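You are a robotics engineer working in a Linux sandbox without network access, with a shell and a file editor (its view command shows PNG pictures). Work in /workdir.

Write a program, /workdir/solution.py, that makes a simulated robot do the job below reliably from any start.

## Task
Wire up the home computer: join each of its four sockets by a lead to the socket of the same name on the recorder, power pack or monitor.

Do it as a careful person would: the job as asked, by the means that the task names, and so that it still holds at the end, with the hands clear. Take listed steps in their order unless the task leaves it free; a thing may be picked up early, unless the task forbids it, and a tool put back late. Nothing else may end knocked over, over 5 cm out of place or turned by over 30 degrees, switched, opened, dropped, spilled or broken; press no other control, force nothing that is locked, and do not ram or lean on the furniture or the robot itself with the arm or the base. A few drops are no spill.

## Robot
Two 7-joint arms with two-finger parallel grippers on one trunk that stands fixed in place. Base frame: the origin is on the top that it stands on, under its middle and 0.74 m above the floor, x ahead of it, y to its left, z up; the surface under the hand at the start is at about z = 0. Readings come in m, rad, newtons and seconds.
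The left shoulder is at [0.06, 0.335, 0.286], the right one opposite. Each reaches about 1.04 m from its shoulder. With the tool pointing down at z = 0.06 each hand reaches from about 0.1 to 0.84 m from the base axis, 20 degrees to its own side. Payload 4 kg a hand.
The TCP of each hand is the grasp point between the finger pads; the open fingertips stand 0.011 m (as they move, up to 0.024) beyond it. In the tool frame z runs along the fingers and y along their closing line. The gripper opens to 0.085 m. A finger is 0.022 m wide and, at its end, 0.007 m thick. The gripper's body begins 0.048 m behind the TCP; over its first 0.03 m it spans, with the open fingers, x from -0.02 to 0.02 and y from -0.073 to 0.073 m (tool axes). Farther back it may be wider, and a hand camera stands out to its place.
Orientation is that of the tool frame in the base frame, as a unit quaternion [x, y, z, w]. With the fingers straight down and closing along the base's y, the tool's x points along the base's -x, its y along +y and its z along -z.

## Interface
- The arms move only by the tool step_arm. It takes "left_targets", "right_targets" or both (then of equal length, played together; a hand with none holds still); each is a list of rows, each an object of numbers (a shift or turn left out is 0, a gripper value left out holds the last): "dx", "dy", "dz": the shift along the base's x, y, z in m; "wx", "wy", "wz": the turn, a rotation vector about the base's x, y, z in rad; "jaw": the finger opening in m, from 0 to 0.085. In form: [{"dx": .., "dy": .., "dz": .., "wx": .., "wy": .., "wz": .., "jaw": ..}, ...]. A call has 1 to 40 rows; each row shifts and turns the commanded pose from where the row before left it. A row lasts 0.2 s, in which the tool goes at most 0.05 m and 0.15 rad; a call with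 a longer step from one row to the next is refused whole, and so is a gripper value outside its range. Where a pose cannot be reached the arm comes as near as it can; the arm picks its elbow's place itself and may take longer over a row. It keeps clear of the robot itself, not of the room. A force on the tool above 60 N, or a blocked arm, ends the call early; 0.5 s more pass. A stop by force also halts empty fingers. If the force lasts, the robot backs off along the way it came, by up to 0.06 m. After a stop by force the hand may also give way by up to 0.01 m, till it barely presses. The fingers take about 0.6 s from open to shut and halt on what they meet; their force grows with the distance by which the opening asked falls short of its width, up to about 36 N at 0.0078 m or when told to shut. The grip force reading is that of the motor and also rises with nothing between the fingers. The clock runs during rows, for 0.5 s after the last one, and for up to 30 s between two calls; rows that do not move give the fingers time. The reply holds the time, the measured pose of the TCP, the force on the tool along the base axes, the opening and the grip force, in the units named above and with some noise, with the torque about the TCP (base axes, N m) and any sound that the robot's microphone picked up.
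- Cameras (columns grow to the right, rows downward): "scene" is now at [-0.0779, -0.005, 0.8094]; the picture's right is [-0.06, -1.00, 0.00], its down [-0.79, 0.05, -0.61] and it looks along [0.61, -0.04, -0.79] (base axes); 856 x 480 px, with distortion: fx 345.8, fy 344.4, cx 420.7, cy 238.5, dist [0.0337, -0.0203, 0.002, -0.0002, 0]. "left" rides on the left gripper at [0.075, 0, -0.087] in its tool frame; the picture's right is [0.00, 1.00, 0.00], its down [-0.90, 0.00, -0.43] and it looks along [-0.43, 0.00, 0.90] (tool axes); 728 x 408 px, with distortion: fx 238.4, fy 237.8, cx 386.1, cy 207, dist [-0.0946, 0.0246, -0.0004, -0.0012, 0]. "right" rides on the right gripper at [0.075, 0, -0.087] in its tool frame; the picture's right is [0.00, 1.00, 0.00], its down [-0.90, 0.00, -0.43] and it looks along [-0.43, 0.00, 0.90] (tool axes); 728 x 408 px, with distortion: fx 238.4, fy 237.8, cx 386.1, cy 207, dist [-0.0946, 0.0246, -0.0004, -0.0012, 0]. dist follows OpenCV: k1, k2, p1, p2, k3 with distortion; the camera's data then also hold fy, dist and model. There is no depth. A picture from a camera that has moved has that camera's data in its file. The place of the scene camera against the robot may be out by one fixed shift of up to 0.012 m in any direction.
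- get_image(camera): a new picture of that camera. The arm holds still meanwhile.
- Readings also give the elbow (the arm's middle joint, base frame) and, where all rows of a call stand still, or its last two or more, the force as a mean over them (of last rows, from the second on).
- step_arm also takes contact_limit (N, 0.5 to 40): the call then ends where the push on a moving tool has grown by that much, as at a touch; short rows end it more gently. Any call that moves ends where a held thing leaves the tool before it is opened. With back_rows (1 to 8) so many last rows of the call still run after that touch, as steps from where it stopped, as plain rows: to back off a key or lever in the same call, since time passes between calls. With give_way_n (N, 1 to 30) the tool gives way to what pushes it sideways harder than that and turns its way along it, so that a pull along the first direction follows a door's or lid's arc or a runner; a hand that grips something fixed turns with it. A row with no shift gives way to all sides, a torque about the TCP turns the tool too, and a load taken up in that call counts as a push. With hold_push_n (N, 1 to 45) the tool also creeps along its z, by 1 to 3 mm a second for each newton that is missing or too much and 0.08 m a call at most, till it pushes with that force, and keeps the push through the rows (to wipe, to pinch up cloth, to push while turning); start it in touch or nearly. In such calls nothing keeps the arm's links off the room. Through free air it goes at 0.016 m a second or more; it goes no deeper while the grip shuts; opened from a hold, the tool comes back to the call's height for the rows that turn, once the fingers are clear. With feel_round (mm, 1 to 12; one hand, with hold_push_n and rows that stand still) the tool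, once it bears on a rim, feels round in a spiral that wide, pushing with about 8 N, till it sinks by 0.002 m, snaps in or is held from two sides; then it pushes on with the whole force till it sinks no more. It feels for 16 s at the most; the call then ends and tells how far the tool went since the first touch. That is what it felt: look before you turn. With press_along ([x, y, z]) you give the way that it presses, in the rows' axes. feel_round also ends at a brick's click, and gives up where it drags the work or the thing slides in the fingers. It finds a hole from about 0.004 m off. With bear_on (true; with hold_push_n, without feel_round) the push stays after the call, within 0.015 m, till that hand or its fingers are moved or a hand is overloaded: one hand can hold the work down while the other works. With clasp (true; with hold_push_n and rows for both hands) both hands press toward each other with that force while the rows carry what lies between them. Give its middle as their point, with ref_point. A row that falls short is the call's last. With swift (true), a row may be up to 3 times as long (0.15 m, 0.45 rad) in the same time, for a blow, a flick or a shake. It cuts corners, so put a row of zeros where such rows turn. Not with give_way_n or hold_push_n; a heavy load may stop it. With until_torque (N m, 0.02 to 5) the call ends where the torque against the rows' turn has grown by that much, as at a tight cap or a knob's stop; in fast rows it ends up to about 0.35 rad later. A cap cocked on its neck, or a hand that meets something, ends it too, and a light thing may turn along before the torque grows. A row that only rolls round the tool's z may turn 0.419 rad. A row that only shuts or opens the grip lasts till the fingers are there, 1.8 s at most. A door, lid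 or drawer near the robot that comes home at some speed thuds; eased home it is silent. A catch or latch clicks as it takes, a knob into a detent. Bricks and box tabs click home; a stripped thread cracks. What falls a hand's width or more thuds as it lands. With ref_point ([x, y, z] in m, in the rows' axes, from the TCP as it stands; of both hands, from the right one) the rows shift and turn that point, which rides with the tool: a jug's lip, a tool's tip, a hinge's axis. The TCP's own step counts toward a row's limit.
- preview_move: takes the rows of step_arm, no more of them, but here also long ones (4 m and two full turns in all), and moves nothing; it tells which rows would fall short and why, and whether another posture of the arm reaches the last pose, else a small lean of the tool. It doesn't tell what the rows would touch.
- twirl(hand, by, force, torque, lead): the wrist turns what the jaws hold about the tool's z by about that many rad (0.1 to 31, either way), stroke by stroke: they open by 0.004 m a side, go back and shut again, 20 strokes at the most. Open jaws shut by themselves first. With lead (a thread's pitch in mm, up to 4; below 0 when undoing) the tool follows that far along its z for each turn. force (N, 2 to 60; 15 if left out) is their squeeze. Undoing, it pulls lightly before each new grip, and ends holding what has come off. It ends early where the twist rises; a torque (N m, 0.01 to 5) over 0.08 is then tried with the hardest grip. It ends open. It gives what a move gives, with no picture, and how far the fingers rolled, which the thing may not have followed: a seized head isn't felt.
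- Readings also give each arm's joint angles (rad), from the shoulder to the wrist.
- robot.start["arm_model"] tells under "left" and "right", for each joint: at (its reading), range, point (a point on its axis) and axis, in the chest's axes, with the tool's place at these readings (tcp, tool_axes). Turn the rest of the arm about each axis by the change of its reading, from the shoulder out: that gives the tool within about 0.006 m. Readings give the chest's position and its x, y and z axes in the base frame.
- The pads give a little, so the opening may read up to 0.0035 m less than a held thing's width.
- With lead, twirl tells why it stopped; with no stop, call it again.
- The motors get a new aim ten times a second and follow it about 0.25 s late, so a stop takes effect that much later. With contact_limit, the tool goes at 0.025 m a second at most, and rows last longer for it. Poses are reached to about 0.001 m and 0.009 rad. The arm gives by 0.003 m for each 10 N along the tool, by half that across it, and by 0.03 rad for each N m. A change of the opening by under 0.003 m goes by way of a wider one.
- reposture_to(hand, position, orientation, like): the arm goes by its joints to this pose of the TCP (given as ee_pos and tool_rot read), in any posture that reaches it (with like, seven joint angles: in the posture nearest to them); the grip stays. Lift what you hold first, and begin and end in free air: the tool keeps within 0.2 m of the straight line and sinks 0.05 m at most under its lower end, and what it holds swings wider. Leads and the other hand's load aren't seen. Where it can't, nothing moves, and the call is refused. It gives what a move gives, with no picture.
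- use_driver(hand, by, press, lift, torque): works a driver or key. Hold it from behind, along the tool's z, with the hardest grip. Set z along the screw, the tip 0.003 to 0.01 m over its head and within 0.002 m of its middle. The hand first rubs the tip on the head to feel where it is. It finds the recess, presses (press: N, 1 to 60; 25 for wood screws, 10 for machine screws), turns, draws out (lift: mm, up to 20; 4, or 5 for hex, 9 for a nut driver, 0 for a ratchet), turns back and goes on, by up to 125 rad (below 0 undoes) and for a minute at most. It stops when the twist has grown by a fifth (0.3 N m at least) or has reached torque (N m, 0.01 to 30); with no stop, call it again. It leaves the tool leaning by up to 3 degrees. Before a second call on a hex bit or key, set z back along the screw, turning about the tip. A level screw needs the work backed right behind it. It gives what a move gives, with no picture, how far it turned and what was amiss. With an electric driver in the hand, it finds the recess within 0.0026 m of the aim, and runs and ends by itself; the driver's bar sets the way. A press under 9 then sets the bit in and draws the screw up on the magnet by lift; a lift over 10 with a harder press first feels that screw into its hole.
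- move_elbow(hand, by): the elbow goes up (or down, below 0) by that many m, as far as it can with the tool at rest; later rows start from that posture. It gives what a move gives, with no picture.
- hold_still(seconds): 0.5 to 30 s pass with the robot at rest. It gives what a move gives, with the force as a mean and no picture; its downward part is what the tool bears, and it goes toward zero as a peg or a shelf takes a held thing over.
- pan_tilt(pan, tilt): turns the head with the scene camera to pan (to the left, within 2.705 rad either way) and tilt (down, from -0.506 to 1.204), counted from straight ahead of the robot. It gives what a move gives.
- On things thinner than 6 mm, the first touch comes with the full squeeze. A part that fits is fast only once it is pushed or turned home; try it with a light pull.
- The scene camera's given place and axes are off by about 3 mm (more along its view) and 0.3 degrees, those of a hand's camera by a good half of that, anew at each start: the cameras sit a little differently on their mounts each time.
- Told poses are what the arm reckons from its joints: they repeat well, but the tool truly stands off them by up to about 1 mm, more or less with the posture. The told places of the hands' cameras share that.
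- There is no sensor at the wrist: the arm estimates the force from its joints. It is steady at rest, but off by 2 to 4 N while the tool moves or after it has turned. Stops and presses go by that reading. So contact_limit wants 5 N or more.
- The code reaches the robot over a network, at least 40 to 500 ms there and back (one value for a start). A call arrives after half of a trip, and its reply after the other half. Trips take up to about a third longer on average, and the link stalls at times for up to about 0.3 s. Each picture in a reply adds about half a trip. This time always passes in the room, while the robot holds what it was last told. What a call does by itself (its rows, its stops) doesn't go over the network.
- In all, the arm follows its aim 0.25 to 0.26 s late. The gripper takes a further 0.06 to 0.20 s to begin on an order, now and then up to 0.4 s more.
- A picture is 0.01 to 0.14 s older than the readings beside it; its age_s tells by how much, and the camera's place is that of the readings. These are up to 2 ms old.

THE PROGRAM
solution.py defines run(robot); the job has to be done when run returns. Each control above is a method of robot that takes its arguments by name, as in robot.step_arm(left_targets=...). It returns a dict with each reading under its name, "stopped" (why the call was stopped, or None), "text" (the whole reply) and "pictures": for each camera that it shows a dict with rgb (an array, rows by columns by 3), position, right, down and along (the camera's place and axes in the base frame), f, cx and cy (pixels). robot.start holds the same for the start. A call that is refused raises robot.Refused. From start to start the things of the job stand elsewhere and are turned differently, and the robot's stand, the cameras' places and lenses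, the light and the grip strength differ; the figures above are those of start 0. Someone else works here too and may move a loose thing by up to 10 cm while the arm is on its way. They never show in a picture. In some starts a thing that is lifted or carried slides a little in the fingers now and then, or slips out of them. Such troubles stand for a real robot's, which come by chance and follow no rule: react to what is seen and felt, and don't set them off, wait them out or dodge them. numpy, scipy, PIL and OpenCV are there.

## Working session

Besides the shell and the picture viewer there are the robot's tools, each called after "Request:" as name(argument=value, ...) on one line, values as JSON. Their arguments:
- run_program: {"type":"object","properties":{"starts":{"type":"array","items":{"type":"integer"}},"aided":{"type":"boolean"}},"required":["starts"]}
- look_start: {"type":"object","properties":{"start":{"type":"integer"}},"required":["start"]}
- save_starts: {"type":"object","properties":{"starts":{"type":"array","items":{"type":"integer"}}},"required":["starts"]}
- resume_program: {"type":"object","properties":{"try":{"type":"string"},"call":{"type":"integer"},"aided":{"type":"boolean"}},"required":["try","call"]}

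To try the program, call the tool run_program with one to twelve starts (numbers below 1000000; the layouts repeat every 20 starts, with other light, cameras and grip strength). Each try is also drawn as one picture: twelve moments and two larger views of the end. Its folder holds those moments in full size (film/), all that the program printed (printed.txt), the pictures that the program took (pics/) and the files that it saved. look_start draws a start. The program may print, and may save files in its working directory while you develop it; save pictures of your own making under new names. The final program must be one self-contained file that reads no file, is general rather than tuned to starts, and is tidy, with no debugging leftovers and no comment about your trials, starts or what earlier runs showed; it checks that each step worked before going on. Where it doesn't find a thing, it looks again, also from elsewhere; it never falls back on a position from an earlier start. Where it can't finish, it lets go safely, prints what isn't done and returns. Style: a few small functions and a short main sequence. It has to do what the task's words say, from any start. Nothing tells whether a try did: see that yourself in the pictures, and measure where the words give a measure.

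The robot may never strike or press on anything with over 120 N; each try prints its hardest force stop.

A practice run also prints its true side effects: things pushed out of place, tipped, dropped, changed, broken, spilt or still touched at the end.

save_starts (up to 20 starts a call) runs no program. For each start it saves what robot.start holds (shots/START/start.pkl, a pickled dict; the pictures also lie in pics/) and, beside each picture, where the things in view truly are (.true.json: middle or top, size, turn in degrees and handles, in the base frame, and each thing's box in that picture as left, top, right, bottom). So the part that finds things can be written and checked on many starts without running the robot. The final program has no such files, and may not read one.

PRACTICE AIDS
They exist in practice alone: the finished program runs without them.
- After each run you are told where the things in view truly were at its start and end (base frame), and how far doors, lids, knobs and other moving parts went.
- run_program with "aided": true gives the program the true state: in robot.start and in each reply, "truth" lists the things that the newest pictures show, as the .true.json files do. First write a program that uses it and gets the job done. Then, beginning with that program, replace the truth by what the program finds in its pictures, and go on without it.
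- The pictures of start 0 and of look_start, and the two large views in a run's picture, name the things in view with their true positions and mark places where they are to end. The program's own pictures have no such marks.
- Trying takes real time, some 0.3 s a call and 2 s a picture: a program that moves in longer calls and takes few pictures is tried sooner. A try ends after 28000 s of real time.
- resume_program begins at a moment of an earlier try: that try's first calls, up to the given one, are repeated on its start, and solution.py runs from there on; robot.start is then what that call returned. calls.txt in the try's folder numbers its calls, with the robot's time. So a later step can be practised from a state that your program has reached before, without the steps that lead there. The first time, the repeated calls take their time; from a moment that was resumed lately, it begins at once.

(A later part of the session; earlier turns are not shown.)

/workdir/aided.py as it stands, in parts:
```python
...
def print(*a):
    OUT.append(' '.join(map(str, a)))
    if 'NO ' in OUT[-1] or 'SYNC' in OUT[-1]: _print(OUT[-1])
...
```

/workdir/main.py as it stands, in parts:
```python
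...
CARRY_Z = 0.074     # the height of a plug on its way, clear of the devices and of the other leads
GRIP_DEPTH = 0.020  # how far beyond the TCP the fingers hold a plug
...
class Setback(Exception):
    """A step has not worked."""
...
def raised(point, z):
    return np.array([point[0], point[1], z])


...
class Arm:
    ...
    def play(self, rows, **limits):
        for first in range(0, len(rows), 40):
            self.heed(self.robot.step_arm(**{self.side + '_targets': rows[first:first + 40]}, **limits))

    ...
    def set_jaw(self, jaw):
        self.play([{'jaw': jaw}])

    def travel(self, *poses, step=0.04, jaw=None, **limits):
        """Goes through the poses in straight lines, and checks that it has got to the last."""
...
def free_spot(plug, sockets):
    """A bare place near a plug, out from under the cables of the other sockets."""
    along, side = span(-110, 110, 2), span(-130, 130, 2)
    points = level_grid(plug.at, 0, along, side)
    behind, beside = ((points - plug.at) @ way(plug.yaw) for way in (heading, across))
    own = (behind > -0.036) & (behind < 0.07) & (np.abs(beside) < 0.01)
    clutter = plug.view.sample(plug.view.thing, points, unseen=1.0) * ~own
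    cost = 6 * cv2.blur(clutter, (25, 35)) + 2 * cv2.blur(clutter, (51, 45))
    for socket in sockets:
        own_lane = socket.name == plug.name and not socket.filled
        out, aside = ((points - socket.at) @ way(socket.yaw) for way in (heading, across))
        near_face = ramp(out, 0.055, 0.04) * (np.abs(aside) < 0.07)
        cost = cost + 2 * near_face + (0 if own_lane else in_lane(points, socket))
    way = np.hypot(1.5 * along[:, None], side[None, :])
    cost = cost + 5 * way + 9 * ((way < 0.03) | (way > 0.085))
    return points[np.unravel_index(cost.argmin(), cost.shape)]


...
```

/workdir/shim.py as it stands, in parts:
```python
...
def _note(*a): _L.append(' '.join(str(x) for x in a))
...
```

View /workdir/runs/023_start48/film.png

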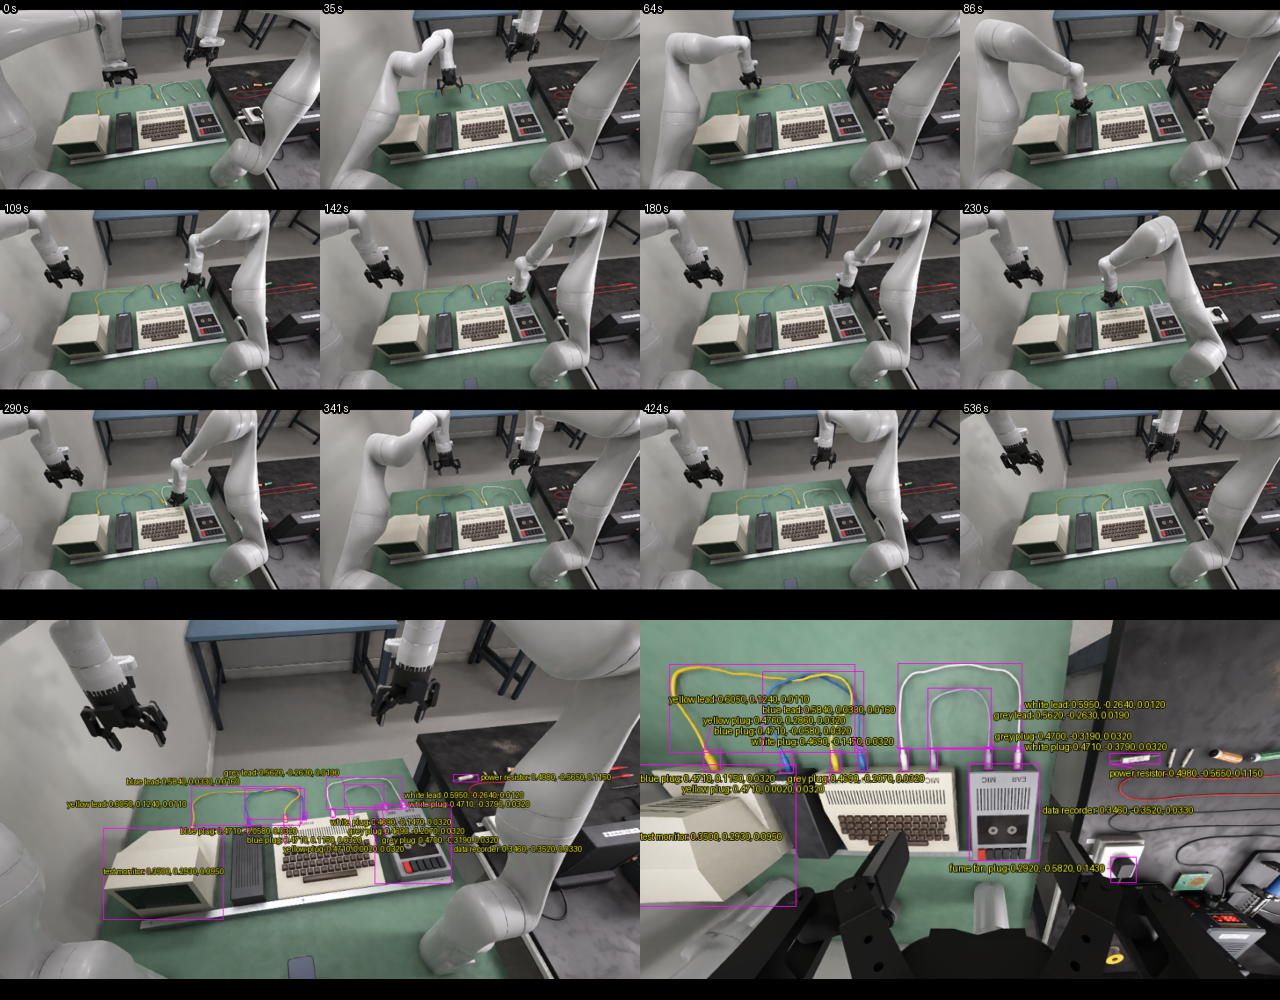

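```bash
cd /workdir && cp main.py main_v6.py && cat > faults.py <<'E'


# ======== fault injection, development only ========
_rng = np.random.default_rng()
_state = dict(n=0)
_plug_in = plug_in
def plug_in(arm, socket, roll):
    _state['n'] += 1
    _state['fault'] = {1: 'drop', 3: 'low', 5: 'drop', 7: 'high', 9: 'drop'}.get(_state['n'])
    _note('## FAULT', _state['fault'])
    return _plug_in(arm, socket, roll)
_carry = carry
def carry(arm, place, turn):
    if _state.get('fault') == 'drop':
        _state['fault'] = None
        top, frac = CARRY_Z + GRIP_DEPTH, _rng.choice([0.3, 0.7, 1.0])
        _note('## dropping at', frac)
        arm.travel((raised(arm.at, top), arm.turn), (raised(arm.at + frac * (place - arm.at), top), turn))
        arm.set_jaw(0.03); arm.play([{'dx': 0.0}] * 4); arm.set_jaw(0.0)
        raise Setback('the held thing has left the tool')
    _carry(arm, place, turn)
_line_up = line_up
def line_up(arm, socket, depth):
    off = {'low': -0.004, 'high': 0.004}.get(_state.get('fault'), 0)
    _line_up(arm, socket, depth + off)
E
cat main.py shim.py faults.py > solution.py
```

```text
(no output)
```

Request:
run_program(starts=[40,41,43,46], aided=true)

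```text
start 40: the program ran to its end; ended at 895 s after 505 calls; force stops 0; side effects: none; picture: runs/024_start40/film.png
truly, at the start (base frame, m): white lead middle [0.665, -0.245, -0.003]; white plug middle [0.556, -0.112, 0.006], turned 83.0 degrees; white plug middle [0.528, -0.348, 0.006], turned 83.0 degrees; grey lead middle [0.635, -0.221, 0.003]; grey plug middle [0.543, -0.155, 0.006], turned 90.0 degrees; grey plug middle [0.542, -0.285, 0.006], turned 90.0 degrees; blue lead middle [0.647, 0.074, 0.002]; blue plug middle [0.494, 0.01, 0.006], turned 65.0 degrees; blue plug middle [0.616, 0.224, 0.006], turned 67.0 degrees; yellow lead middle [0.658, 0.155, -0.001]; yellow plug middle [0.571, -0.069, 0.006], turned 111.0 degrees; yellow plug middle [0.474, 0.312, 0.006], turned 101.0 degrees; power resistor middle [0.448, -0.515, 0.115], turned 98.0 degrees; data recorder middle [0.295, -0.297, 0.033], turned 90.0 degrees; power pack middle [0.335, 0.156, 0.031], turned 89.0 degrees; fuse middle [0.45, -0.585, 0.113], turned -175.0 degrees
truly, at the end (base frame, m): white lead middle [0.546, -0.213, 0.012]; white plug middle [0.422, -0.098, 0.032], turned 88.0 degrees; white plug middle [0.419, -0.327, 0.032], turned 91.0 degrees; grey lead middle [0.512, -0.214, 0.018]; grey plug middle [0.421, -0.158, 0.032], turned 89.0 degrees; grey plug middle [0.419, -0.268, 0.032], turned 90.0 degrees; blue lead middle [0.555, 0.075, 0.014]; blue plug middle [0.429, -0.009, 0.032], turned 87.0 degrees; blue plug middle [0.46, 0.153, 0.032], turned 89.0 degrees; yellow lead middle [0.568, 0.178, 0.011]; yellow plug middle [0.43, 0.051, 0.032], turned 87.0 degrees; yellow plug middle [0.424, 0.315, 0.032], turned 90.0 degrees;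 power resistor middle [0.448, -0.515, 0.115], turned 98.0 degrees; test monitor middle [0.297, 0.314, 0.095], turned 90.0 degrees; fuse middle [0.45, -0.585, 0.113], turned -175.0 degrees; data recorder middle [0.294, -0.298, 0.033], turned 90.0 degrees
Looking again: the held thing has left the tool.
Looking again: the plug has not gone home in the EAR socket.
Looking again: the held thing has left the tool.
Looking again: the plug has not gone home in the EAR socket.
Looking again: the held thing has left the tool.
All four leads are plugged in.

start 41: the program ran to its end; ended at 821 s after 483 calls; force stops 0; side effects: none; picture: runs/024_start41/film.png
truly, at the start (base frame, m): white lead middle [0.637, -0.236, 0.002]; white plug middle [0.512, -0.115, 0.006], turned 90.0 degrees; white plug middle [0.511, -0.355, 0.006], turned 90.0 degrees; grey lead middle [0.616, -0.287, 0.003]; grey plug middle [0.554, -0.193, 0.006], turned 69.0 degrees; grey plug middle [0.506, -0.314, 0.006], turned 69.0 degrees; blue lead middle [0.684, 0.063, -0.004]; blue plug middle [0.617, -0.082, 0.006], turned 104.0 degrees; blue plug middle [0.556, 0.159, 0.006], turned 104.0 degrees; yellow lead middle [0.66, 0.136, 0.002]; yellow plug middle [0.539, -0.076, 0.006], turned 90.0 degrees; yellow plug middle [0.54, 0.319, 0.006], turned 90.0 degrees; power resistor middle [0.448, -0.515, 0.115], turned 98.0 degrees; power pack middle [0.3, 0.165, 0.031], turned 89.0 degrees; data recorder middle [0.304, -0.302, 0.033], turned 91.0 degrees; home computer middle [0.299, -0.059, 0.032], turned 91.0 degrees
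truly, at the end (base frame, m): white lead middle [0.546, -0.219, 0.012]; white plug middle [0.419, -0.105, 0.032], turned 90.0 degrees; white plug middle [0.421, -0.331, 0.032], turned 92.0 degrees; grey lead middle [0.513, -0.217, 0.018]; grey plug middle [0.421, -0.165, 0.032], turned 90.0 degrees; grey plug middle [0.42, -0.271, 0.032], turned 92.0 degrees; blue lead middle [0.534, 0.075, 0.015]; blue plug middle [0.421, -0.015, 0.032], turned 90.0 degrees; blue plug middle [0.423, 0.165, 0.032], turned 90.0 degrees; yellow lead middle [0.559, 0.193, 0.011]; yellow plug middle [0.421, 0.044, 0.032], turned 89.0 degrees; yellow plug middle [0.434, 0.329, 0.032], turned 89.0 degrees; power resistor middle [0.448, -0.515, 0.115], turned 98.0 degrees; test monitor middle [0.307, 0.332, 0.095], turned 89.0 degrees; fuse middle [0.45, -0.585, 0.113], turned -175.0 degrees; data recorder middle [0.296, -0.304, 0.033], turned 91.0 degrees
Looking again: the held thing has left the tool.
Looking again: the plug has not gone home in the MIC socket.
Looking again: the held thing has left the tool.
Looking again: the plug has not gone home in the EAR socket.
Looking again: the held thing has left the tool.
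All four leads are plugged in.

start 43: the program ran to its end; ended at 820 s after 483 calls; force stops 0; side effects: none; picture: runs/024_start43/film.png
truly, at the start (base frame, m): white lead middle [0.665, -0.277, 0.002]; white plug middle [0.527, -0.173, 0.006], turned 97.0 degrees; white plug middle [0.555, -0.411, 0.006], turned 97.0 degrees; grey lead middle [0.635, -0.327, 0.003]; grey plug middle [0.592, -0.223, 0.006], turned 58.0 degrees; grey plug middle [0.522, -0.333, 0.006], turned 58.0 degrees; blue lead middle [0.665, 0.064, 0.002]; blue plug middle [0.54, -0.038, 0.006], turned 78.0 degrees; blue plug middle [0.592, 0.207, 0.006], turned 78.0 degrees; yellow lead middle [0.693, 0.08, 0.002]; yellow plug middle [0.581, -0.131, 0.006], turned 96.0 degrees; yellow plug middle [0.538, 0.262, 0.006], turned 96.0 degrees; data recorder middle [0.355, -0.351, 0.033], turned 98.0 degrees; power pack middle [0.373, 0.109, 0.031], turned 93.0 degrees; power resistor middle [0.498, -0.565, 0.115], turned 98.0 degrees; test monitor middle [0.351, 0.294, 0.095], turned 86.0 degrees
truly, at the end (base frame, m): white lead middle [0.6, -0.254, 0.012]; white plug middle [0.469, -0.147, 0.032], turned 90.0 degrees; white plug middle [0.479, -0.372, 0.032], turned 96.0 degrees; grey lead middle [0.563, -0.255, 0.017]; grey plug middle [0.469, -0.207, 0.032], turned 90.0 degrees; grey plug middle [0.472, -0.312, 0.032], turned 96.0 degrees; blue lead middle [0.597, 0.03, 0.015]; blue plug middle [0.471, -0.057, 0.032], turned 90.0 degrees; blue plug middle [0.499, 0.117, 0.032], turned 93.0 degrees; yellow lead middle [0.617, 0.124, 0.01]; yellow plug middle [0.471, 0.002, 0.032], turned 89.0 degrees; yellow plug middle [0.477, 0.285, 0.032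], turned 86.0 degrees; test monitor middle [0.351, 0.294, 0.095], turned 86.0 degrees; power resistor middle [0.498, -0.565, 0.115], turned 98.0 degrees; data recorder middle [0.351, -0.355, 0.033], turned 96.0 degrees; power pack middle [0.371, 0.109, 0.031], turned 94.0 degrees
Looking again: the held thing has left the tool.
Looking again: the plug has not gone home in the MIC socket.
Looking again: the held thing has left the tool.
Looking again: the plug has not gone home in the MIC socket.
Looking again: the held thing has left the tool.
All four leads are plugged in.

start 46: the program ran to its end; ended at 818 s after 470 calls; force stops 0; side effects: none; picture: runs/024_start46/film.png
truly, at the start (base frame, m): white lead middle [0.632, -0.351, 0.002]; white plug middle [0.551, -0.199, 0.006], turned 72.0 degrees; white plug middle [0.476, -0.427, 0.006], turned 72.0 degrees; grey lead middle [0.568, -0.272, 0.003]; grey plug middle [0.475, -0.205, 0.006], turned 91.0 degrees; grey plug middle [0.477, -0.335, 0.006], turned 91.0 degrees; blue lead middle [0.575, 0.116, 0.002]; blue plug middle [0.465, -0.001, 0.006], turned 86.0 degrees; blue plug middle [0.484, 0.248, 0.006], turned 86.0 degrees; yellow lead middle [0.661, 0.086, -0.01]; yellow plug middle [0.503, -0.094, 0.006], turned 86.0 degrees; yellow plug middle [0.551, 0.295, 0.006], turned 83.0 degrees; data recorder middle [0.295, -0.347, 0.033], turned 90.0 degrees; power pack middle [0.295, 0.115, 0.031], turned 90.0 degrees; test monitor middle [0.295, 0.273, 0.095], turned 90.0 degrees; home computer middle [0.308, -0.106, 0.032], turned 91.0 degrees
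truly, at the end (base frame, m): white lead middle [0.544, -0.267, 0.012]; white plug middle [0.419, -0.149, 0.032], turned 90.0 degrees; white plug middle [0.419, -0.378, 0.032], turned 90.0 degrees; grey lead middle [0.511, -0.267, 0.019]; grey plug middle [0.419, -0.209, 0.032], turned 90.0 degrees; grey plug middle [0.419, -0.318, 0.032], turned 90.0 degrees; blue lead middle [0.532, 0.03, 0.013]; blue plug middle [0.421, -0.059, 0.032], turned 91.0 degrees; blue plug middle [0.421, 0.115, 0.032], turned 90.0 degrees; yellow lead middle [0.573, 0.12, 0.011]; yellow plug middle [0.421, 0.001, 0.032], turned 90.0 degrees; yellow plug middle [0.423, 0.273, 0.032], turned 89.0 degrees; test monitor middle [0.295, 0.273, 0.095], turned 90.0 degrees; power resistor middle [0.448, -0.565, 0.115], turned 98.0 degrees; data recorder middle [0.294, -0.348, 0.033], turned 90.0 degrees; fuse middle [0.45, -0.635, 0.113], turned -175.0 degrees
Looking again: the held thing has left the tool.
Looking again: the held thing has left the tool.
Looking again: the plug has not gone home in the EAR socket.
Looking again: the held thing has left the tool.
All four leads are plugged in.
```

```bash
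cd /workdir && python3 - <<'E'
import re,glob,numpy as np
for d in sorted(glob.glob('/workdir/runs/024_*')):
    F=[]
    for l in open(d+'/out.txt'):
        m=re.search(r'F=\[([^\]]*)\]',l)
        if m: F.append((round(float(np.linalg.norm([float(x) for x in m.group(1).split(',')])),1),l[:28]))
    print(d[-8:], sorted(F)[-3:])
E
grep -hE "leant|hardest|thud|pop" runs/024_*/out.txt | cut -c1-250 | head; grep -A14 "FAULT low" runs/024_start40/out.txt | cut -c1-150; grep -A42 "FAULT low" runs/024_start40/out.txt | tail -28 | cut -c1-150;  awk 'length>120{print FILENAME": "FNR}' main.py; python3 -m pyflakes main.py 2>&1 | head; wc -l main.py
```

```text
_start40 [(18.7, '245 r push_home/shift       '), (19.0, '247 r push_home/shift       '), (19.5, '251 r push_home/shift       ')]
_start41 [(23.0, '251 r push_home/shift       '), (23.9, '249 r push_home/shift       '), (24.4, '247 r push_home/shift       ')]
_start43 [(20.0, '111 r push_home/shift       '), (20.5, '247 r push_home/shift       '), (20.9, '249 r push_home/shift       ')]
_start46 [(17.0, '251 r push_home/shift       '), (18.5, '253 r push_home/shift       '), (20.5, '102 l push_home/shift       ')]
317 r carry/set_jaw          t=579.1 at=[ 0.4582 -0.3262  0.0936] cmd=[0 0 0] short=[-0.2  0.1  0.1] F=[-0.4, 0.2, 0.0] w=0.03 ['heard: thud']   E [ 0.266 -0.341  0.653]
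 31 l carry/set_jaw          t=66.7 at=[0.5282 0.1619 0.0939] cmd=[0 0 0] short=[-0.1  0.1  0. ] F=[6.5, 3.1, -0.7] w=0.0304 ['heard: thud']   E [0.311 0.246 0.613]
316 l carry/set_jaw          t=553.8 at=[0.4846 0.1572 0.0945] cmd=[0 0 0] short=[-0.1  0.1  0.1] F=[-0.6, -1.1, 1.0] w=0.0304 ['heard: thud']   E [0.286 0.245 0.631]
 31 r carry/set_jaw          t=65.2 at=[ 0.4631 -0.394   0.094 ] cmd=[0 0 0] short=[-0.1  0.1  0. ] F=[1.2, 0.1, 5.0] w=0.0304 ['heard: thud']   E [ 0.268 -0.37   0.649]
320 r carry/set_jaw          t=549.4 at=[ 0.5276 -0.1689  0.0944] cmd=[0 0 0] short=[-0.1  0.  -0.2] F=[1.9, -0.6, -0.6] w=0.0304 ['heard: thud']   E [ 0.309 -0.251  0.615]
## FAULT low
 95 r carry/travel           t=189.5 at=[ 0.458  -0.3251  0.0518] cmd=[-70.3  21.1  26. ] short=[-0.   0.6 -0. ] F=[0.8, 0.4, 0.1] w=0.0121    E [ 0.2
 96 picture right line_up/line_up 
## held_sideways 0.000999999999999961
 97 r line_up/shift          t=191.1 at=[ 0.4437 -0.3264  0.0492] cmd=[-14.5  -0.8  -4. ] short=[-0.2  0.5 -1.4] F=[0.3, 1.3, -0.5] w=0.0121    E [ 0.
 98 r push_home/shift        t=192.1 at=[ 0.4413 -0.326   0.0487] cmd=[-2.5 -0.   0. ] short=[-0.1 -0.4  0.5] F=[0.5, -0.3, -0.7] w=0.0121    E [ 0.29
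 99 r push_home/shift        t=193.2 at=[ 0.4393 -0.3258  0.0484] cmd=[-2.5 -0.   0. ] short=[-0.5 -0.2  0.3] F=[0.3, -0.7, -0.7] w=0.0121    E [ 0.29
100 r push_home/shift        t=194.2 at=[ 0.4365 -0.3256  0.048 ] cmd=[-2.5 -0.   0. ] short=[ 0.3 -0.2  0.4] F=[1.0, 0.1, -0.1] w=0.0121    E [ 0.292
101 r push_home/shift        t=195.2 at=[ 0.4342 -0.3255  0.048 ] cmd=[-2.5 -0.   0. ] short=[-0.2 -0.1  0. ] F=[1.1, 1.3, -0.7] w=0.0121    E [ 0.291
102 r push_home/shift        t=196.3 at=[ 0.4334 -0.3258  0.0482] cmd=[-2.5 -0.   0. ] short=[-1.7  0.3 -0.2] F=[4.0, 1.1, -3.0] w=0.0121    E [ 0.29 
103 r push_home/shift        t=197.1 at=[ 0.4316 -0.3263  0.0505] cmd=[-11.8  -0.1   0. ] short=[-10.    0.4  -2.3] F=[16.3, 0.1, -4.0] w=0.0121    E 
104 r push_home/shift        t=198.6 at=[ 0.4325 -0.3263  0.0497] cmd=[12.2  0.1  0. ] short=[11.3  0.1  0.8] F=[2.5, -0.2, 1.6] w=0.0121    E [ 0.289
105 r push_home/shift        t=199.4 at=[ 0.4311 -0.3263  0.0509] cmd=[-13.1  -0.1   0. ] short=[-11.7  -0.1  -1.2] F=[17.2, 0.1, -0.9] w=0.0121    E 
106 r push_home/shift        t=200.9 at=[ 0.4319 -0.3261  0.0492] cmd=[12.6  0.1  0. ] short=[11.8 -0.1  1.7] F=[2.4, 0.4, 0.9] w=0.0121    E [ 0.289 
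107 r push_home/shift        t=201.7 at=[ 0.4302 -0.3262  0.0505] cmd=[-13.2  -0.1   0. ] short=[-11.5  -0.   -1.3] F=[17.4, 0.6, -1.2] w=0.0121    E 
108 r push_home/shift        t=203.2 at=[ 0.431  -0.3261  0.0491] cmd=[12.3  0.1  0. ] short=[11.5  0.   1.4] F=[1.9, 1.1, 1.9] w=0.0121    E [ 0.288 
109 r push_home/shift        t=204.0 at=[ 0.4295 -0.326   0.0503] cmd=[-13.2  -0.1   0. ] short=[-11.7  -0.2  -1.2] F=[16.9, 0.9, -3.3] w=0.0121    E 
110 r push_home/shift        t=205.5 at=[ 0.4304 -0.3261  0.0493] cmd=[12.5  0.1  0. ] short=[11.6  0.2  1. ] F=[3.1, 1.2, 1.4] w=0.0121    E [ 0.288 
111 r push_home/shift        t=206.3 at=[ 0.429  -0.326   0.0505] cmd=[-13.1  -0.1   0. ] short=[-11.7  -0.2  -1.2] F=[18.0, 0.1, -2.0] w=0.0121    E 
112 r push_home/shift        t=207.8 at=[ 0.4299 -0.3261  0.0489] cmd=[12.6  0.1  0. ] short=[11.7  0.2  1.6] F=[1.6, -0.1, 1.3] w=0.0121    E [ 0.288
SETBACK in push_home the plug has not gone home in the EAR socket
113 r plug_in/shift          t=209.6 at=[ 0.458  -0.3259  0.0481] cmd=[28.1  0.2  0. ] short=[0.  0.  0.8] F=[-1.3, 0.3, -1.2] w=0.0121    E [ 0.302 -
114 r carry/travel           t=217.9 at=[ 0.5271 -0.346   0.0285] cmd=[ 70.3 -19.7 -20.3] short=[ 1.2  0.4 -0.7] F=[-0.3, -0.5, 1.2] w=0.0121    E [ 0
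115 r let_go/set_jaw         t=219.1 at=[ 0.5273 -0.346   0.0287] cmd=[0 0 0] short=[-0.2  0.  -0.2] F=[0.3, -0.6, 0.5] w=0.0218    E [ 0.345 -0.343  
116 r let_go/shift           t=220.8 at=[ 0.527  -0.3463  0.0879] cmd=[-0.4  0.  60. ] short=[-0.1  0.3  0.8] F=[1.3, -0.2, 0.2] w=0.0218    E [ 0.309
117 r recover/straighten_up  t=221.7 at=[ 0.5272 -0.3463  0.0876] cmd=[0 0 0] short=[-0.2  0.   0.3] F=[1.8, -0.7, 0.0] w=0.0218 ['right hand out of r
118 r rise/set_jaw           t=223.2 at=[ 0.5272 -0.3462  0.0884] cmd=[0 0 0] short=[ 0.  -0.1 -0.8] F=[1.3, 0.7, -0.2] w=0.085    E [ 0.308 -0.342  0
119 r rise/travel            t=234.8 at=[ 0.5269 -0.3461  0.36  ] cmd=[  0.   -0.1 271.6] short=[ 0.3 -0.2  0. ] F=[-0.9, -0.2, 0.7] w=0.085    E [ 0.
120 r recover/straighten_up  t=235.9 at=[ 0.4996 -0.2995  0.3605] cmd=[0 0 0] short=[ 27.3 -46.6  -0.5] F=[-0.3, -0.5, 0.5] w=0.085   [0.051, 0.307, -
121 l recover/straighten_up  t=236.9 at=[0.4997 0.3294 0.2799] cmd=[0 0 0] short=[ 0.   0.1 -0.1] F=[-1.0, 0.9, -1.1] w=0.085 ['left hand out of reach
122 l rise/set_jaw           t=237.7 at=[0.4997 0.3294 0.2798] cmd=[0 0 0] short=[0.  0.  0.1] F=[-0.8, 0.8, -1.4] w=0.085    E [0.2   0.333 0.683]
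123 l rise/travel            t=241.8 at=[0.4998 0.3303 0.3596] cmd=[ 0.   0.  80.2] short=[-0.1 -0.9  0.4] F=[0.2, -1.0, -0.2] w=0.085    E [0.186 0.3
124 l recover/straighten_up  t=243.0 at=[0.5003 0.2996 0.3601] cmd=[0 0 0] short=[-0.5 30.7 -0.5] F=[1.0, 0.0, 0.7] w=0.085   [0.075, 0.307, 0.012, 1.
125 l survey/travel          t=245.5 at=[0.5395 0.28   0.1401] cmd=[  39.7  -19.6 -220.1] short=[ 0.5  0.  -0.1] F=[-1.3, -0.3, 3.6] w=0.085    E [0.4
126 picture left survey 
127 l survey/travel          t=250.1 at=[0.5388 0.0812 0.1404] cmd=[  -0.9 -199.5   -0.1] short=[-0.2 -0.7 -0.4] F=[-0.2, -2.1, 4.1] w=0.085    E [0.4
128 picture left survey 
129 l park/travel            t=254.8 at=[0.5006 0.3304 0.2802] cmd=[-38.8 248.8 139.6] short=[-0.6 -0.4 -0.2] F=[0.8, 0.1, 0.7] w=0.085    E [0.2   0.
130 r survey/travel          t=257.6 at=[ 0.5402 -0.0909  0.1398] cmd=[  40.4  209.5 -220.5] short=[-0.2  0.6 -0.2] F=[-2.3, 0.7, -0.6] w=0.085    E [
131 picture right survey 
132 r survey/travel          t=262.3 at=[ 0.5402 -0.2702  0.1391] cmd=[  -0.2 -179.1    0.2] short=[-0.2  0.2  0.9] F=[-1.0, -0.3, 1.0] w=0.085    E [
133 picture right survey 
## survey [Socket(VIDEO [0.423 0.05 ] 0.0 open), Socket(EAR [ 0.423 -0.096] 0.0 open), Socket(VIDEO [0.406 0.314] 0.0 open), Socket(MIC [ 0.422 -0.158
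python3.13: No module named pyflakes
706 main.py
```

```bash
cd /workdir && python3 - <<'E'
s=open('main.py').read()
old='''    way = np.hypot(1.5 * along[:, None], side[None, :])
    cost = cost + 5 * way + 9 * ((way < 0.03) | (way > 0.085))
'''
new='''    far = np.hypot(1.5 * along[:, None], side[None, :])
    cost = cost + 5 * far + 9 * ((far < 0.03) | (far > 0.085))
'''
assert old in s
open('main.py','w').write(s.replace(old,new))
E
cp main.py solution.py && cp main.py main_v7.py && python3 -c "
import ast,re
s=open('solution.py').read(); t=ast.parse(s)
names=[n.name for n in ast.walk(t) if isinstance(n,(ast.FunctionDef,ast.ClassDef))]+[x.id for n in t.body if isinstance(n,ast.Assign) for tg in n.targets for x in ast.walk(tg) if isinstance(x,ast.Name)]
print('used once only:',[n for n in names if len(re.findall(r'\b'+n+r'\b',s))<2])
print('longest function',max((n.end_lineno-n.lineno+1,n.name) for n in ast.walk(t) if isinstance(n,ast.FunctionDef)))
"; grep -nE "open\(|truth|pickle|imwrite|print\(" solution.py; md5sum solution.py
```

```text
used once only: []
longest function (25, 'work')
694:                print('All four leads are plugged in.')
699:            print(f'Looking again: {why}.')
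706:    print('Not joined: ' + ', '.join(unjoined) if unjoined else 'The last check is not done.')
93ef71fe99eb6a44ca78c1b1f2bf4f6f  solution.py
```

Request:
run_program(starts=[5200,5201,5202,5203,5204,5205,5206,5207,5208,5209])

```text
start 5200: the program ran to its end; ended at 482 s after 314 calls; force stops 0; side effects: none; picture: runs/025_start5200/film.png
truly, at the start (base frame, m): white lead middle [0.665, -0.245, -0.003]; white plug middle [0.556, -0.112, 0.006], turned 83.0 degrees; white plug middle [0.528, -0.348, 0.006], turned 83.0 degrees; grey lead middle [0.635, -0.221, 0.003]; grey plug middle [0.543, -0.155, 0.006], turned 90.0 degrees; grey plug middle [0.542, -0.285, 0.006], turned 90.0 degrees; blue lead middle [0.647, 0.074, 0.002]; blue plug middle [0.494, 0.01, 0.006], turned 65.0 degrees; blue plug middle [0.616, 0.224, 0.006], turned 67.0 degrees; yellow lead middle [0.658, 0.155, -0.001]; yellow plug middle [0.571, -0.069, 0.006], turned 111.0 degrees; yellow plug middle [0.474, 0.312, 0.006], turned 101.0 degrees; power pack middle [0.335, 0.156, 0.031], turned 89.0 degrees; power resistor middle [0.448, -0.515, 0.115], turned 98.0 degrees; test monitor middle [0.297, 0.314, 0.095], turned 90.0 degrees; data recorder middle [0.295, -0.297, 0.033], turned 90.0 degrees
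truly, at the end (base frame, m): white lead middle [0.547, -0.217, 0.013]; white plug middle [0.425, -0.097, 0.032], turned 90.0 degrees; white plug middle [0.419, -0.328, 0.032], turned 90.0 degrees; grey lead middle [0.514, -0.214, 0.018]; grey plug middle [0.424, -0.157, 0.032], turned 89.0 degrees; grey plug middle [0.419, -0.268, 0.032], turned 90.0 degrees; blue lead middle [0.538, 0.08, 0.014]; blue plug middle [0.43, -0.007, 0.032], turned 89.0 degrees; blue plug middle [0.422, 0.155, 0.031], turned 89.0 degrees; yellow lead middle [0.562, 0.183, 0.011]; yellow plug middle [0.431, 0.052, 0.032], turned 88.0 degrees; yellow plug middle [0.424, 0.315, 0.031], turned 91.0 degrees; power resistor middle [0.448, -0.515, 0.115], turned 98.0 degrees; test monitor middle [0.297, 0.314, 0.095], turned 90.0 degrees; fuse middle [0.45, -0.585, 0.113], turned -175.0 degrees; data recorder middle [0.294, -0.298, 0.033], turned 90.0 degrees
Looking again: the POWER socket is not where it was.
All four leads are plugged in.

start 5201: the program ran to its end; ended at 549 s after 296 calls; force stops 0; side effects: none; picture: runs/025_start5201/film.png
truly, at the start (base frame, m): white lead middle [0.637, -0.236, 0.002]; white plug middle [0.512, -0.115, 0.006], turned 90.0 degrees; white plug middle [0.511, -0.355, 0.006], turned 90.0 degrees; grey lead middle [0.615, -0.287, 0.003]; grey plug middle [0.554, -0.193, 0.006], turned 69.0 degrees; grey plug middle [0.506, -0.314, 0.006], turned 68.0 degrees; blue lead middle [0.684, 0.063, -0.004]; blue plug middle [0.617, -0.082, 0.006], turned 104.0 degrees; blue plug middle [0.556, 0.159, 0.006], turned 104.0 degrees; yellow lead middle [0.66, 0.136, 0.002]; yellow plug middle [0.539, -0.077, 0.006], turned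 90.0 degrees; yellow plug middle [0.541, 0.318, 0.006], turned 90.0 degrees; power pack middle [0.3, 0.165, 0.031], turned 89.0 degrees; power resistor middle [0.448, -0.515, 0.115], turned 98.0 degrees; data recorder middle [0.303, -0.302, 0.033], turned 91.0 degrees; test monitor middle [0.307, 0.332, 0.095], turned 89.0 degrees
truly, at the end (base frame, m): white lead middle [0.545, -0.219, 0.012]; white plug middle [0.419, -0.103, 0.032], turned 90.0 degrees; white plug middle [0.42, -0.33, 0.032], turned 91.0 degrees; grey lead middle [0.512, -0.216, 0.018]; grey plug middle [0.419, -0.163, 0.032], turned 90.0 degrees; grey plug middle [0.421, -0.271, 0.032], turned 90.0 degrees; blue lead middle [0.535, 0.074, 0.014]; blue plug middle [0.421, -0.013, 0.032], turned 90.0 degrees; blue plug middle [0.427, 0.163, 0.032], turned 89.0 degrees; yellow lead middle [0.575, 0.188, 0.011]; yellow plug middle [0.422, 0.046, 0.032], turned 89.0 degrees; yellow plug middle [0.434, 0.329, 0.032], turned 88.0 degrees; power resistor middle [0.448, -0.515, 0.115], turned 98.0 degrees; test monitor middle [0.307, 0.332, 0.095], turned 89.0 degrees; fuse middle [0.45, -0.585, 0.113], turned -175.0 degrees; data recorder middle [0.295, -0.302, 0.033], turned 91.0 degrees
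All four leads are plugged in.

start 5202: the program ran to its end; ended at 501 s after 297 calls; force stops 0; side effects: none; picture: runs/025_start5202/film.png
truly, at the start (base frame, m): white lead middle [0.602, -0.26, 0.002]; white plug middle [0.493, -0.125, 0.006], turned 83.0 degrees; white plug middle [0.464, -0.363, 0.006], turned 83.0 degrees; grey lead middle [0.578, -0.247, 0.003]; grey plug middle [0.49, -0.177, 0.006], turned 86.0 degrees; grey plug middle [0.482, -0.306, 0.006], turned 86.0 degrees; blue lead middle [0.62, 0.211, 0.005]; blue plug middle [0.586, 0.052, 0.007], turned 120.0 degrees; blue plug middle [0.473, 0.272, 0.006], turned 116.0 degrees; yellow lead middle [0.613, 0.171, 0.002]; yellow plug middle [0.483, -0.029, 0.006], turned 91.0 degrees; yellow plug middle [0.479, 0.366, 0.006], turned 86.0 degrees; power pack middle [0.313, 0.166, 0.031], turned 93.0 degrees; data recorder middle [0.304, -0.299, 0.033], turned 94.0 degrees; power resistor middle [0.448, -0.515, 0.115], turned 98.0 degrees; home computer middle [0.308, -0.048, 0.032], turned 90.0 degrees
truly, at the end (base frame, m): white lead middle [0.552, -0.209, 0.012]; white plug middle [0.428, -0.094, 0.032], turned 90.0 degrees; white plug middle [0.425, -0.323, 0.032], turned 94.0 degrees; grey lead middle [0.517, -0.208, 0.018]; grey plug middle [0.427, -0.154, 0.032], turned 90.0 degrees; grey plug middle [0.422, -0.263, 0.032], turned 93.0 degrees; blue lead middle [0.544, 0.086, 0.015]; blue plug middle [0.431, -0.004, 0.033], turned 89.0 degrees; blue plug middle [0.439, 0.173, 0.032], turned 93.0 degrees; yellow lead middle [0.585, 0.183, 0.01]; yellow plug middle [0.431, 0.056, 0.032], turned 88.0 degrees; yellow plug middle [0.431, 0.327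, 0.032], turned 86.0 degrees; power resistor middle [0.448, -0.515, 0.115], turned 98.0 degrees; test monitor middle [0.305, 0.335, 0.095], turned 87.0 degrees; fuse middle [0.45, -0.585, 0.113], turned -175.0 degrees; data recorder middle [0.298, -0.301, 0.033], turned 94.0 degrees
All four leads are plugged in.

start 5203: the program ran to its end; ended at 438 s after 278 calls; force stops 0; side effects: none; picture: runs/025_start5203/film.png
truly, at the start (base frame, m): white lead middle [0.665, -0.277, 0.002]; white plug middle [0.527, -0.172, 0.006], turned 97.0 degrees; white plug middle [0.555, -0.411, 0.006], turned 97.0 degrees; grey lead middle [0.635, -0.327, 0.003]; grey plug middle [0.592, -0.223, 0.006], turned 58.0 degrees; grey plug middle [0.523, -0.333, 0.006], turned 58.0 degrees; blue lead middle [0.665, 0.064, 0.002]; blue plug middle [0.54, -0.037, 0.006], turned 78.0 degrees; blue plug middle [0.592, 0.207, 0.006], turned 78.0 degrees; yellow lead middle [0.693, 0.08, 0.002]; yellow plug middle [0.581, -0.131, 0.006], turned 96.0 degrees; yellow plug middle [0.538, 0.262, 0.006], turned 96.0 degrees; power pack middle [0.373, 0.109, 0.031], turned 93.0 degrees; test monitor middle [0.351, 0.294, 0.095], turned 86.0 degrees; data recorder middle [0.355, -0.351, 0.033], turned 98.0 degrees; home computer middle [0.345, -0.102, 0.032], turned 90.0 degrees
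truly, at the end (base frame, m): white lead middle [0.601, -0.254, 0.012]; white plug middle [0.469, -0.147, 0.032], turned 90.0 degrees; white plug middle [0.48, -0.368, 0.032], turned 97.0 degrees; grey lead middle [0.563, -0.253, 0.017]; grey plug middle [0.469, -0.207, 0.032], turned 90.0 degrees; grey plug middle [0.472, -0.309, 0.032], turned 97.0 degrees; blue lead middle [0.594, 0.029, 0.014]; blue plug middle [0.472, -0.058, 0.032], turned 90.0 degrees; blue plug middle [0.498, 0.118, 0.032], turned 94.0 degrees; yellow lead middle [0.628, 0.126, 0.01]; yellow plug middle [0.472, 0.002, 0.032], turned 89.0 degrees; yellow plug middle [0.477, 0.285, 0.032], turned 86.0 degrees; test monitor middle [0.351, 0.294, 0.095], turned 86.0 degrees; power resistor middle [0.498, -0.565, 0.115], turned 98.0 degrees; data recorder middle [0.352, -0.354, 0.033], turned 97.0 degrees; power pack middle [0.371, 0.11, 0.031], turned 94.0 degrees
All four leads are plugged in.

start 5204: the program ran to its end; ended at 513 s after 280 calls; force stops 0; side effects: none; picture: runs/025_start5204/film.png
truly, at the start (base frame, m): white lead middle [0.606, -0.271, 0.002]; white plug middle [0.487, -0.145, 0.006], turned 87.0 degrees; white plug middle [0.475, -0.385, 0.006], turned 87.0 degrees; grey lead middle [0.599, -0.274, 0.003]; grey plug middle [0.509, -0.207, 0.006], turned 89.0 degrees; grey plug middle [0.506, -0.337, 0.006], turned 89.0 degrees; blue lead middle [0.657, 0.107, 0.002]; blue plug middle [0.573, -0.028, 0.006], turned 97.0 degrees; blue plug middle [0.539, 0.218, 0.006], turned 98.0 degrees; yellow lead middle [0.66, 0.109, -0.002]; yellow plug middle [0.534, -0.085, 0.006], turned 90.0 degrees; yellow plug middle [0.523, 0.308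, 0.006], turned 89.0 degrees; power resistor middle [0.448, -0.515, 0.115], turned 98.0 degrees; data recorder middle [0.302, -0.305, 0.033], turned 94.0 degrees; test monitor middle [0.317, 0.319, 0.095], turned 91.0 degrees; power pack middle [0.309, 0.152, 0.031], turned 90.0 degrees
truly, at the end (base frame, m): white lead middle [0.547, -0.211, 0.012]; white plug middle [0.419, -0.096, 0.032], turned 90.0 degrees; white plug middle [0.425, -0.329, 0.032], turned 94.0 degrees; grey lead middle [0.513, -0.21, 0.019]; grey plug middle [0.419, -0.156, 0.032], turned 90.0 degrees; grey plug middle [0.422, -0.269, 0.032], turned 93.0 degrees; blue lead middle [0.535, 0.077, 0.015]; blue plug middle [0.422, -0.006, 0.032], turned 90.0 degrees; blue plug middle [0.421, 0.152, 0.032], turned 91.0 degrees; yellow lead middle [0.553, 0.132, 0.012]; yellow plug middle [0.422, 0.053, 0.032], turned 89.0 degrees; yellow plug middle [0.444, 0.323, 0.032], turned 91.0 degrees; power resistor middle [0.448, -0.515, 0.115], turned 98.0 degrees; test monitor middle [0.317, 0.319, 0.095], turned 91.0 degrees; fuse middle [0.45, -0.585, 0.113], turned -175.0 degrees; data recorder middle [0.298, -0.306, 0.033], turned 93.0 degrees
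All four leads are plugged in.

start 5205: the program ran to its end; ended at 460 s after 276 calls; force stops 0; side effects: none; picture: runs/025_start5205/film.png
truly, at the start (base frame, m): white lead middle [0.606, -0.283, -0.001]; white plug middle [0.487, -0.157, 0.006], turned 87.0 degrees; white plug middle [0.475, -0.395, 0.006], turned 87.0 degrees; grey lead middle [0.546, -0.308, 0.003]; grey plug middle [0.477, -0.219, 0.006], turned 73.0 degrees; grey plug middle [0.439, -0.343, 0.006], turned 73.0 degrees; blue lead middle [0.586, 0.119, 0.003]; blue plug middle [0.529, -0.03, 0.007], turned 109.0 degrees; blue plug middle [0.451, 0.207, 0.006], turned 109.0 degrees; yellow lead middle [0.557, 0.064, 0.003]; yellow plug middle [0.402, -0.118, 0.006], turned 83.0 degrees; yellow plug middle [0.449, 0.274, 0.006], turned 83.0 degrees; power pack middle [0.268, 0.119, 0.031], turned 85.0 degrees; data recorder middle [0.259, -0.36, 0.033], turned 94.0 degrees; test monitor middle [0.253, 0.286, 0.095], turned 88.0 degrees; power resistor middle [0.398, -0.565, 0.115], turned 98.0 degrees
truly, at the end (base frame, m): white lead middle [0.498, -0.267, 0.012]; white plug middle [0.372, -0.148, 0.032], turned 91.0 degrees; white plug middle [0.375, -0.385, 0.032], turned 93.0 degrees; grey lead middle [0.463, -0.264, 0.019]; grey plug middle [0.371, -0.208, 0.032], turned 91.0 degrees; grey plug middle [0.371, -0.325, 0.032], turned 93.0 degrees; blue lead middle [0.493, 0.029, 0.013]; blue plug middle [0.372, -0.058, 0.032], turned 90.0 degrees; blue plug middle [0.392, 0.109, 0.032], turned 85.0 degrees; yellow lead middle [0.501, 0.084, 0.012]; yellow plug middle [0.371, 0.001, 0.032], turned 90.0 degrees; yellow plug middle [0.38, 0.283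, 0.032], turned 88.0 degrees; power resistor middle [0.398, -0.565, 0.115], turned 98.0 degrees; test monitor middle [0.253, 0.286, 0.095], turned 88.0 degrees; data recorder middle [0.247, -0.361, 0.033], turned 93.0 degrees; fuse middle [0.4, -0.635, 0.113], turned -175.0 degrees
All four leads are plugged in.

start 5206: the program ran to its end; ended at 503 s after 301 calls; force stops 0; side effects: none; picture: runs/025_start5206/film.png
truly, at the start (base frame, m): white lead middle [0.632, -0.351, 0.002]; white plug middle [0.551, -0.199, 0.006], turned 72.0 degrees; white plug middle [0.476, -0.427, 0.006], turned 72.0 degrees; grey lead middle [0.568, -0.272, 0.003]; grey plug middle [0.475, -0.205, 0.006], turned 91.0 degrees; grey plug middle [0.477, -0.335, 0.006], turned 91.0 degrees; blue lead middle [0.575, 0.116, 0.002]; blue plug middle [0.465, -0.001, 0.006], turned 86.0 degrees; blue plug middle [0.484, 0.248, 0.006], turned 86.0 degrees; yellow lead middle [0.661, 0.086, -0.01]; yellow plug middle [0.503, -0.094, 0.006], turned 86.0 degrees; yellow plug middle [0.551, 0.295, 0.006], turned 83.0 degrees; power resistor middle [0.448, -0.565, 0.115], turned 98.0 degrees; data recorder middle [0.295, -0.347, 0.033], turned 90.0 degrees; power pack middle [0.295, 0.115, 0.031], turned 90.0 degrees; test monitor middle [0.295, 0.273, 0.095], turned 90.0 degrees
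truly, at the end (base frame, m): white lead middle [0.546, -0.266, 0.012]; white plug middle [0.421, -0.149, 0.032], turned 90.0 degrees; white plug middle [0.42, -0.377, 0.032], turned 90.0 degrees; grey lead middle [0.512, -0.267, 0.019]; grey plug middle [0.421, -0.209, 0.032], turned 91.0 degrees; grey plug middle [0.419, -0.317, 0.032], turned 90.0 degrees; blue lead middle [0.532, 0.029, 0.014]; blue plug middle [0.422, -0.059, 0.032], turned 90.0 degrees; blue plug middle [0.421, 0.116, 0.032], turned 90.0 degrees; yellow lead middle [0.574, 0.121, 0.011]; yellow plug middle [0.421, 0.001, 0.032], turned 89.0 degrees; yellow plug middle [0.422, 0.273, 0.032], turned 89.0 degrees; test monitor middle [0.295, 0.273, 0.095], turned 90.0 degrees; power resistor middle [0.448, -0.565, 0.115], turned 98.0 degrees; data recorder middle [0.294, -0.347, 0.033], turned 90.0 degrees; fuse middle [0.45, -0.635, 0.113], turned -175.0 degrees
All four leads are plugged in.

start 5207: the program ran to its end; ended at 513 s after 309 calls; force stops 0; side effects: none; picture: runs/025_start5207/film.png
truly, at the start (base frame, m): white lead middle [0.686, -0.31, 0.002]; white plug middle [0.587, -0.168, 0.006], turned 79.0 degrees; white plug middle [0.539, -0.403, 0.006], turned 78.0 degrees; grey lead middle [0.624, -0.286, 0.003]; grey plug middle [0.529, -0.215, 0.006], turned 92.0 degrees; grey plug middle [0.534, -0.345, 0.006], turned 92.0 degrees; blue lead middle [0.657, 0.089, 0.004]; blue plug middle [0.535, -0.015, 0.006], turned 80.0 degrees; blue plug middle [0.581, 0.231, 0.006], turned 79.0 degrees; yellow lead middle [0.729, -0.01, -0.031]; yellow plug middle [0.606, -0.209, 0.006], turned 97.0 degrees; yellow plug middle [0.605, 0.177,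 0.006], turned 89.0 degrees; data recorder middle [0.346, -0.359, 0.033], turned 91.0 degrees; home computer middle [0.359, -0.106, 0.032], turned 90.0 degrees; power pack middle [0.359, 0.115, 0.031], turned 88.0 degrees; power resistor middle [0.498, -0.565, 0.115], turned 98.0 degrees
truly, at the end (base frame, m): white lead middle [0.602, -0.27, 0.012]; white plug middle [0.482, -0.151, 0.032], turned 91.0 degrees; white plug middle [0.473, -0.386, 0.032], turned 91.0 degrees; grey lead middle [0.567, -0.281, 0.018]; grey plug middle [0.483, -0.211, 0.032], turned 91.0 degrees; grey plug middle [0.47, -0.327, 0.032], turned 91.0 degrees; blue lead middle [0.593, 0.023, 0.014]; blue plug middle [0.483, -0.061, 0.032], turned 90.0 degrees; blue plug middle [0.485, 0.112, 0.032], turned 88.0 degrees; yellow lead middle [0.63, 0.127, 0.012]; yellow plug middle [0.483, -0.001, 0.032], turned 90.0 degrees; yellow plug middle [0.48, 0.279, 0.032], turned 90.0 degrees; test monitor middle [0.353, 0.278, 0.095], turned 91.0 degrees; power resistor middle [0.498, -0.565, 0.115], turned 98.0 degrees; data recorder middle [0.346, -0.359, 0.033], turned 91.0 degrees; power pack middle [0.356, 0.116, 0.031], turned 88.0 degrees
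All four leads are plugged in.

start 5208: the program ran to its end; ended at 527 s after 294 calls; force stops 0; side effects: none; picture: runs/025_start5208/film.png
truly, at the start (base frame, m): white lead middle [0.666, -0.255, 0.004]; white plug middle [0.524, -0.157, 0.006], turned 99.0 degrees; white plug middle [0.561, -0.393, 0.006], turned 99.0 degrees; grey lead middle [0.681, -0.221, 0.003]; grey plug middle [0.568, -0.217, 0.006], turned 124.0 degrees; grey plug middle [0.64, -0.325, 0.006], turned 123.0 degrees; blue lead middle [0.729, 0.042, -0.004]; blue plug middle [0.605, -0.075, 0.006], turned 88.0 degrees; blue plug middle [0.655, 0.175, 0.006], turned 85.0 degrees; yellow lead middle [0.679, 0.115, 0.002]; yellow plug middle [0.59, -0.109, 0.006], turned 105.0 degrees; yellow plug middle [0.518, 0.28, 0.006], turned 102.0 degrees; power pack middle [0.345, 0.115, 0.031], turned 90.0 degrees; test monitor middle [0.35, 0.293, 0.095], turned 87.0 degrees; data recorder middle [0.358, -0.349, 0.033], turned 91.0 degrees; home computer middle [0.345, -0.102, 0.032], turned 90.0 degrees
truly, at the end (base frame, m): white lead middle [0.596, -0.263, 0.012]; white plug middle [0.47, -0.147, 0.032], turned 90.0 degrees; white plug middle [0.471, -0.379, 0.032], turned 92.0 degrees; grey lead middle [0.561, -0.262, 0.018]; grey plug middle [0.469, -0.207, 0.032], turned 90.0 degrees; grey plug middle [0.47, -0.319, 0.032], turned 91.0 degrees; blue lead middle [0.584, 0.033, 0.016]; blue plug middle [0.471, -0.057, 0.032], turned 90.0 degrees; blue plug middle [0.471, 0.116, 0.032], turned 91.0 degrees; yellow lead middle [0.603, 0.124, 0.011]; yellow plug middle [0.471, 0.003, 0.032], turned 91.0 degrees; yellow plug middle [0.476, 0.286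, 0.032], turned 87.0 degrees; test monitor middle [0.35, 0.293, 0.095], turned 87.0 degrees; power resistor middle [0.498, -0.565, 0.115], turned 98.0 degrees; data recorder middle [0.345, -0.352, 0.033], turned 91.0 degrees; power pack middle [0.344, 0.115, 0.031], turned 90.0 degrees
All four leads are plugged in.

start 5209: the program ran to its end; ended at 628 s after 352 calls; force stops 0; side effects: none; picture: runs/025_start5209/film.png
truly, at the start (base frame, m): white lead middle [0.611, -0.258, 0.002]; white plug middle [0.506, -0.121, 0.006], turned 81.0 degrees; white plug middle [0.469, -0.358, 0.006], turned 81.0 degrees; grey lead middle [0.604, -0.235, 0.003]; grey plug middle [0.504, -0.183, 0.006], turned 98.0 degrees; grey plug middle [0.522, -0.312, 0.006], turned 98.0 degrees; blue lead middle [0.614, 0.136, 0.002]; blue plug middle [0.488, 0.036, 0.006], turned 78.0 degrees; blue plug middle [0.542, 0.28, 0.006], turned 78.0 degrees; yellow lead middle [0.638, 0.153, 0.002]; yellow plug middle [0.497, -0.039, 0.006], turned 88.0 degrees; yellow plug middle [0.511, 0.356, 0.006], turned 88.0 degrees; power pack middle [0.295, 0.165, 0.031], turned 90.0 degrees; home computer middle [0.302, -0.055, 0.032], turned 88.0 degrees; data recorder middle [0.295, -0.297, 0.033], turned 90.0 degrees; test monitor middle [0.297, 0.324, 0.095], turned 89.0 degrees
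truly, at the end (base frame, m): white lead middle [0.546, -0.221, 0.012]; white plug middle [0.422, -0.103, 0.032], turned 88.0 degrees; white plug middle [0.419, -0.328, 0.032], turned 90.0 degrees; grey lead middle [0.512, -0.216, 0.019]; grey plug middle [0.42, -0.162, 0.032], turned 89.0 degrees; grey plug middle [0.419, -0.268, 0.032], turned 90.0 degrees; blue lead middle [0.534, 0.077, 0.013]; blue plug middle [0.427, -0.013, 0.032], turned 88.0 degrees; blue plug middle [0.421, 0.166, 0.032], turned 90.0 degrees; yellow lead middle [0.578, 0.168, 0.01]; yellow plug middle [0.428, 0.047, 0.032], turned 88.0 degrees; yellow plug middle [0.424, 0.322, 0.032], turned 89.0 degrees; power resistor middle [0.448, -0.515, 0.115], turned 98.0 degrees; test monitor middle [0.297, 0.325, 0.095], turned 89.0 degrees; fuse middle [0.45, -0.585, 0.113], turned -175.0 degrees; data recorder middle [0.294, -0.298, 0.033], turned 90.0 degrees
Looking again: the plug has not gone home in the VIDEO socket.
All four leads are plugged in.
```

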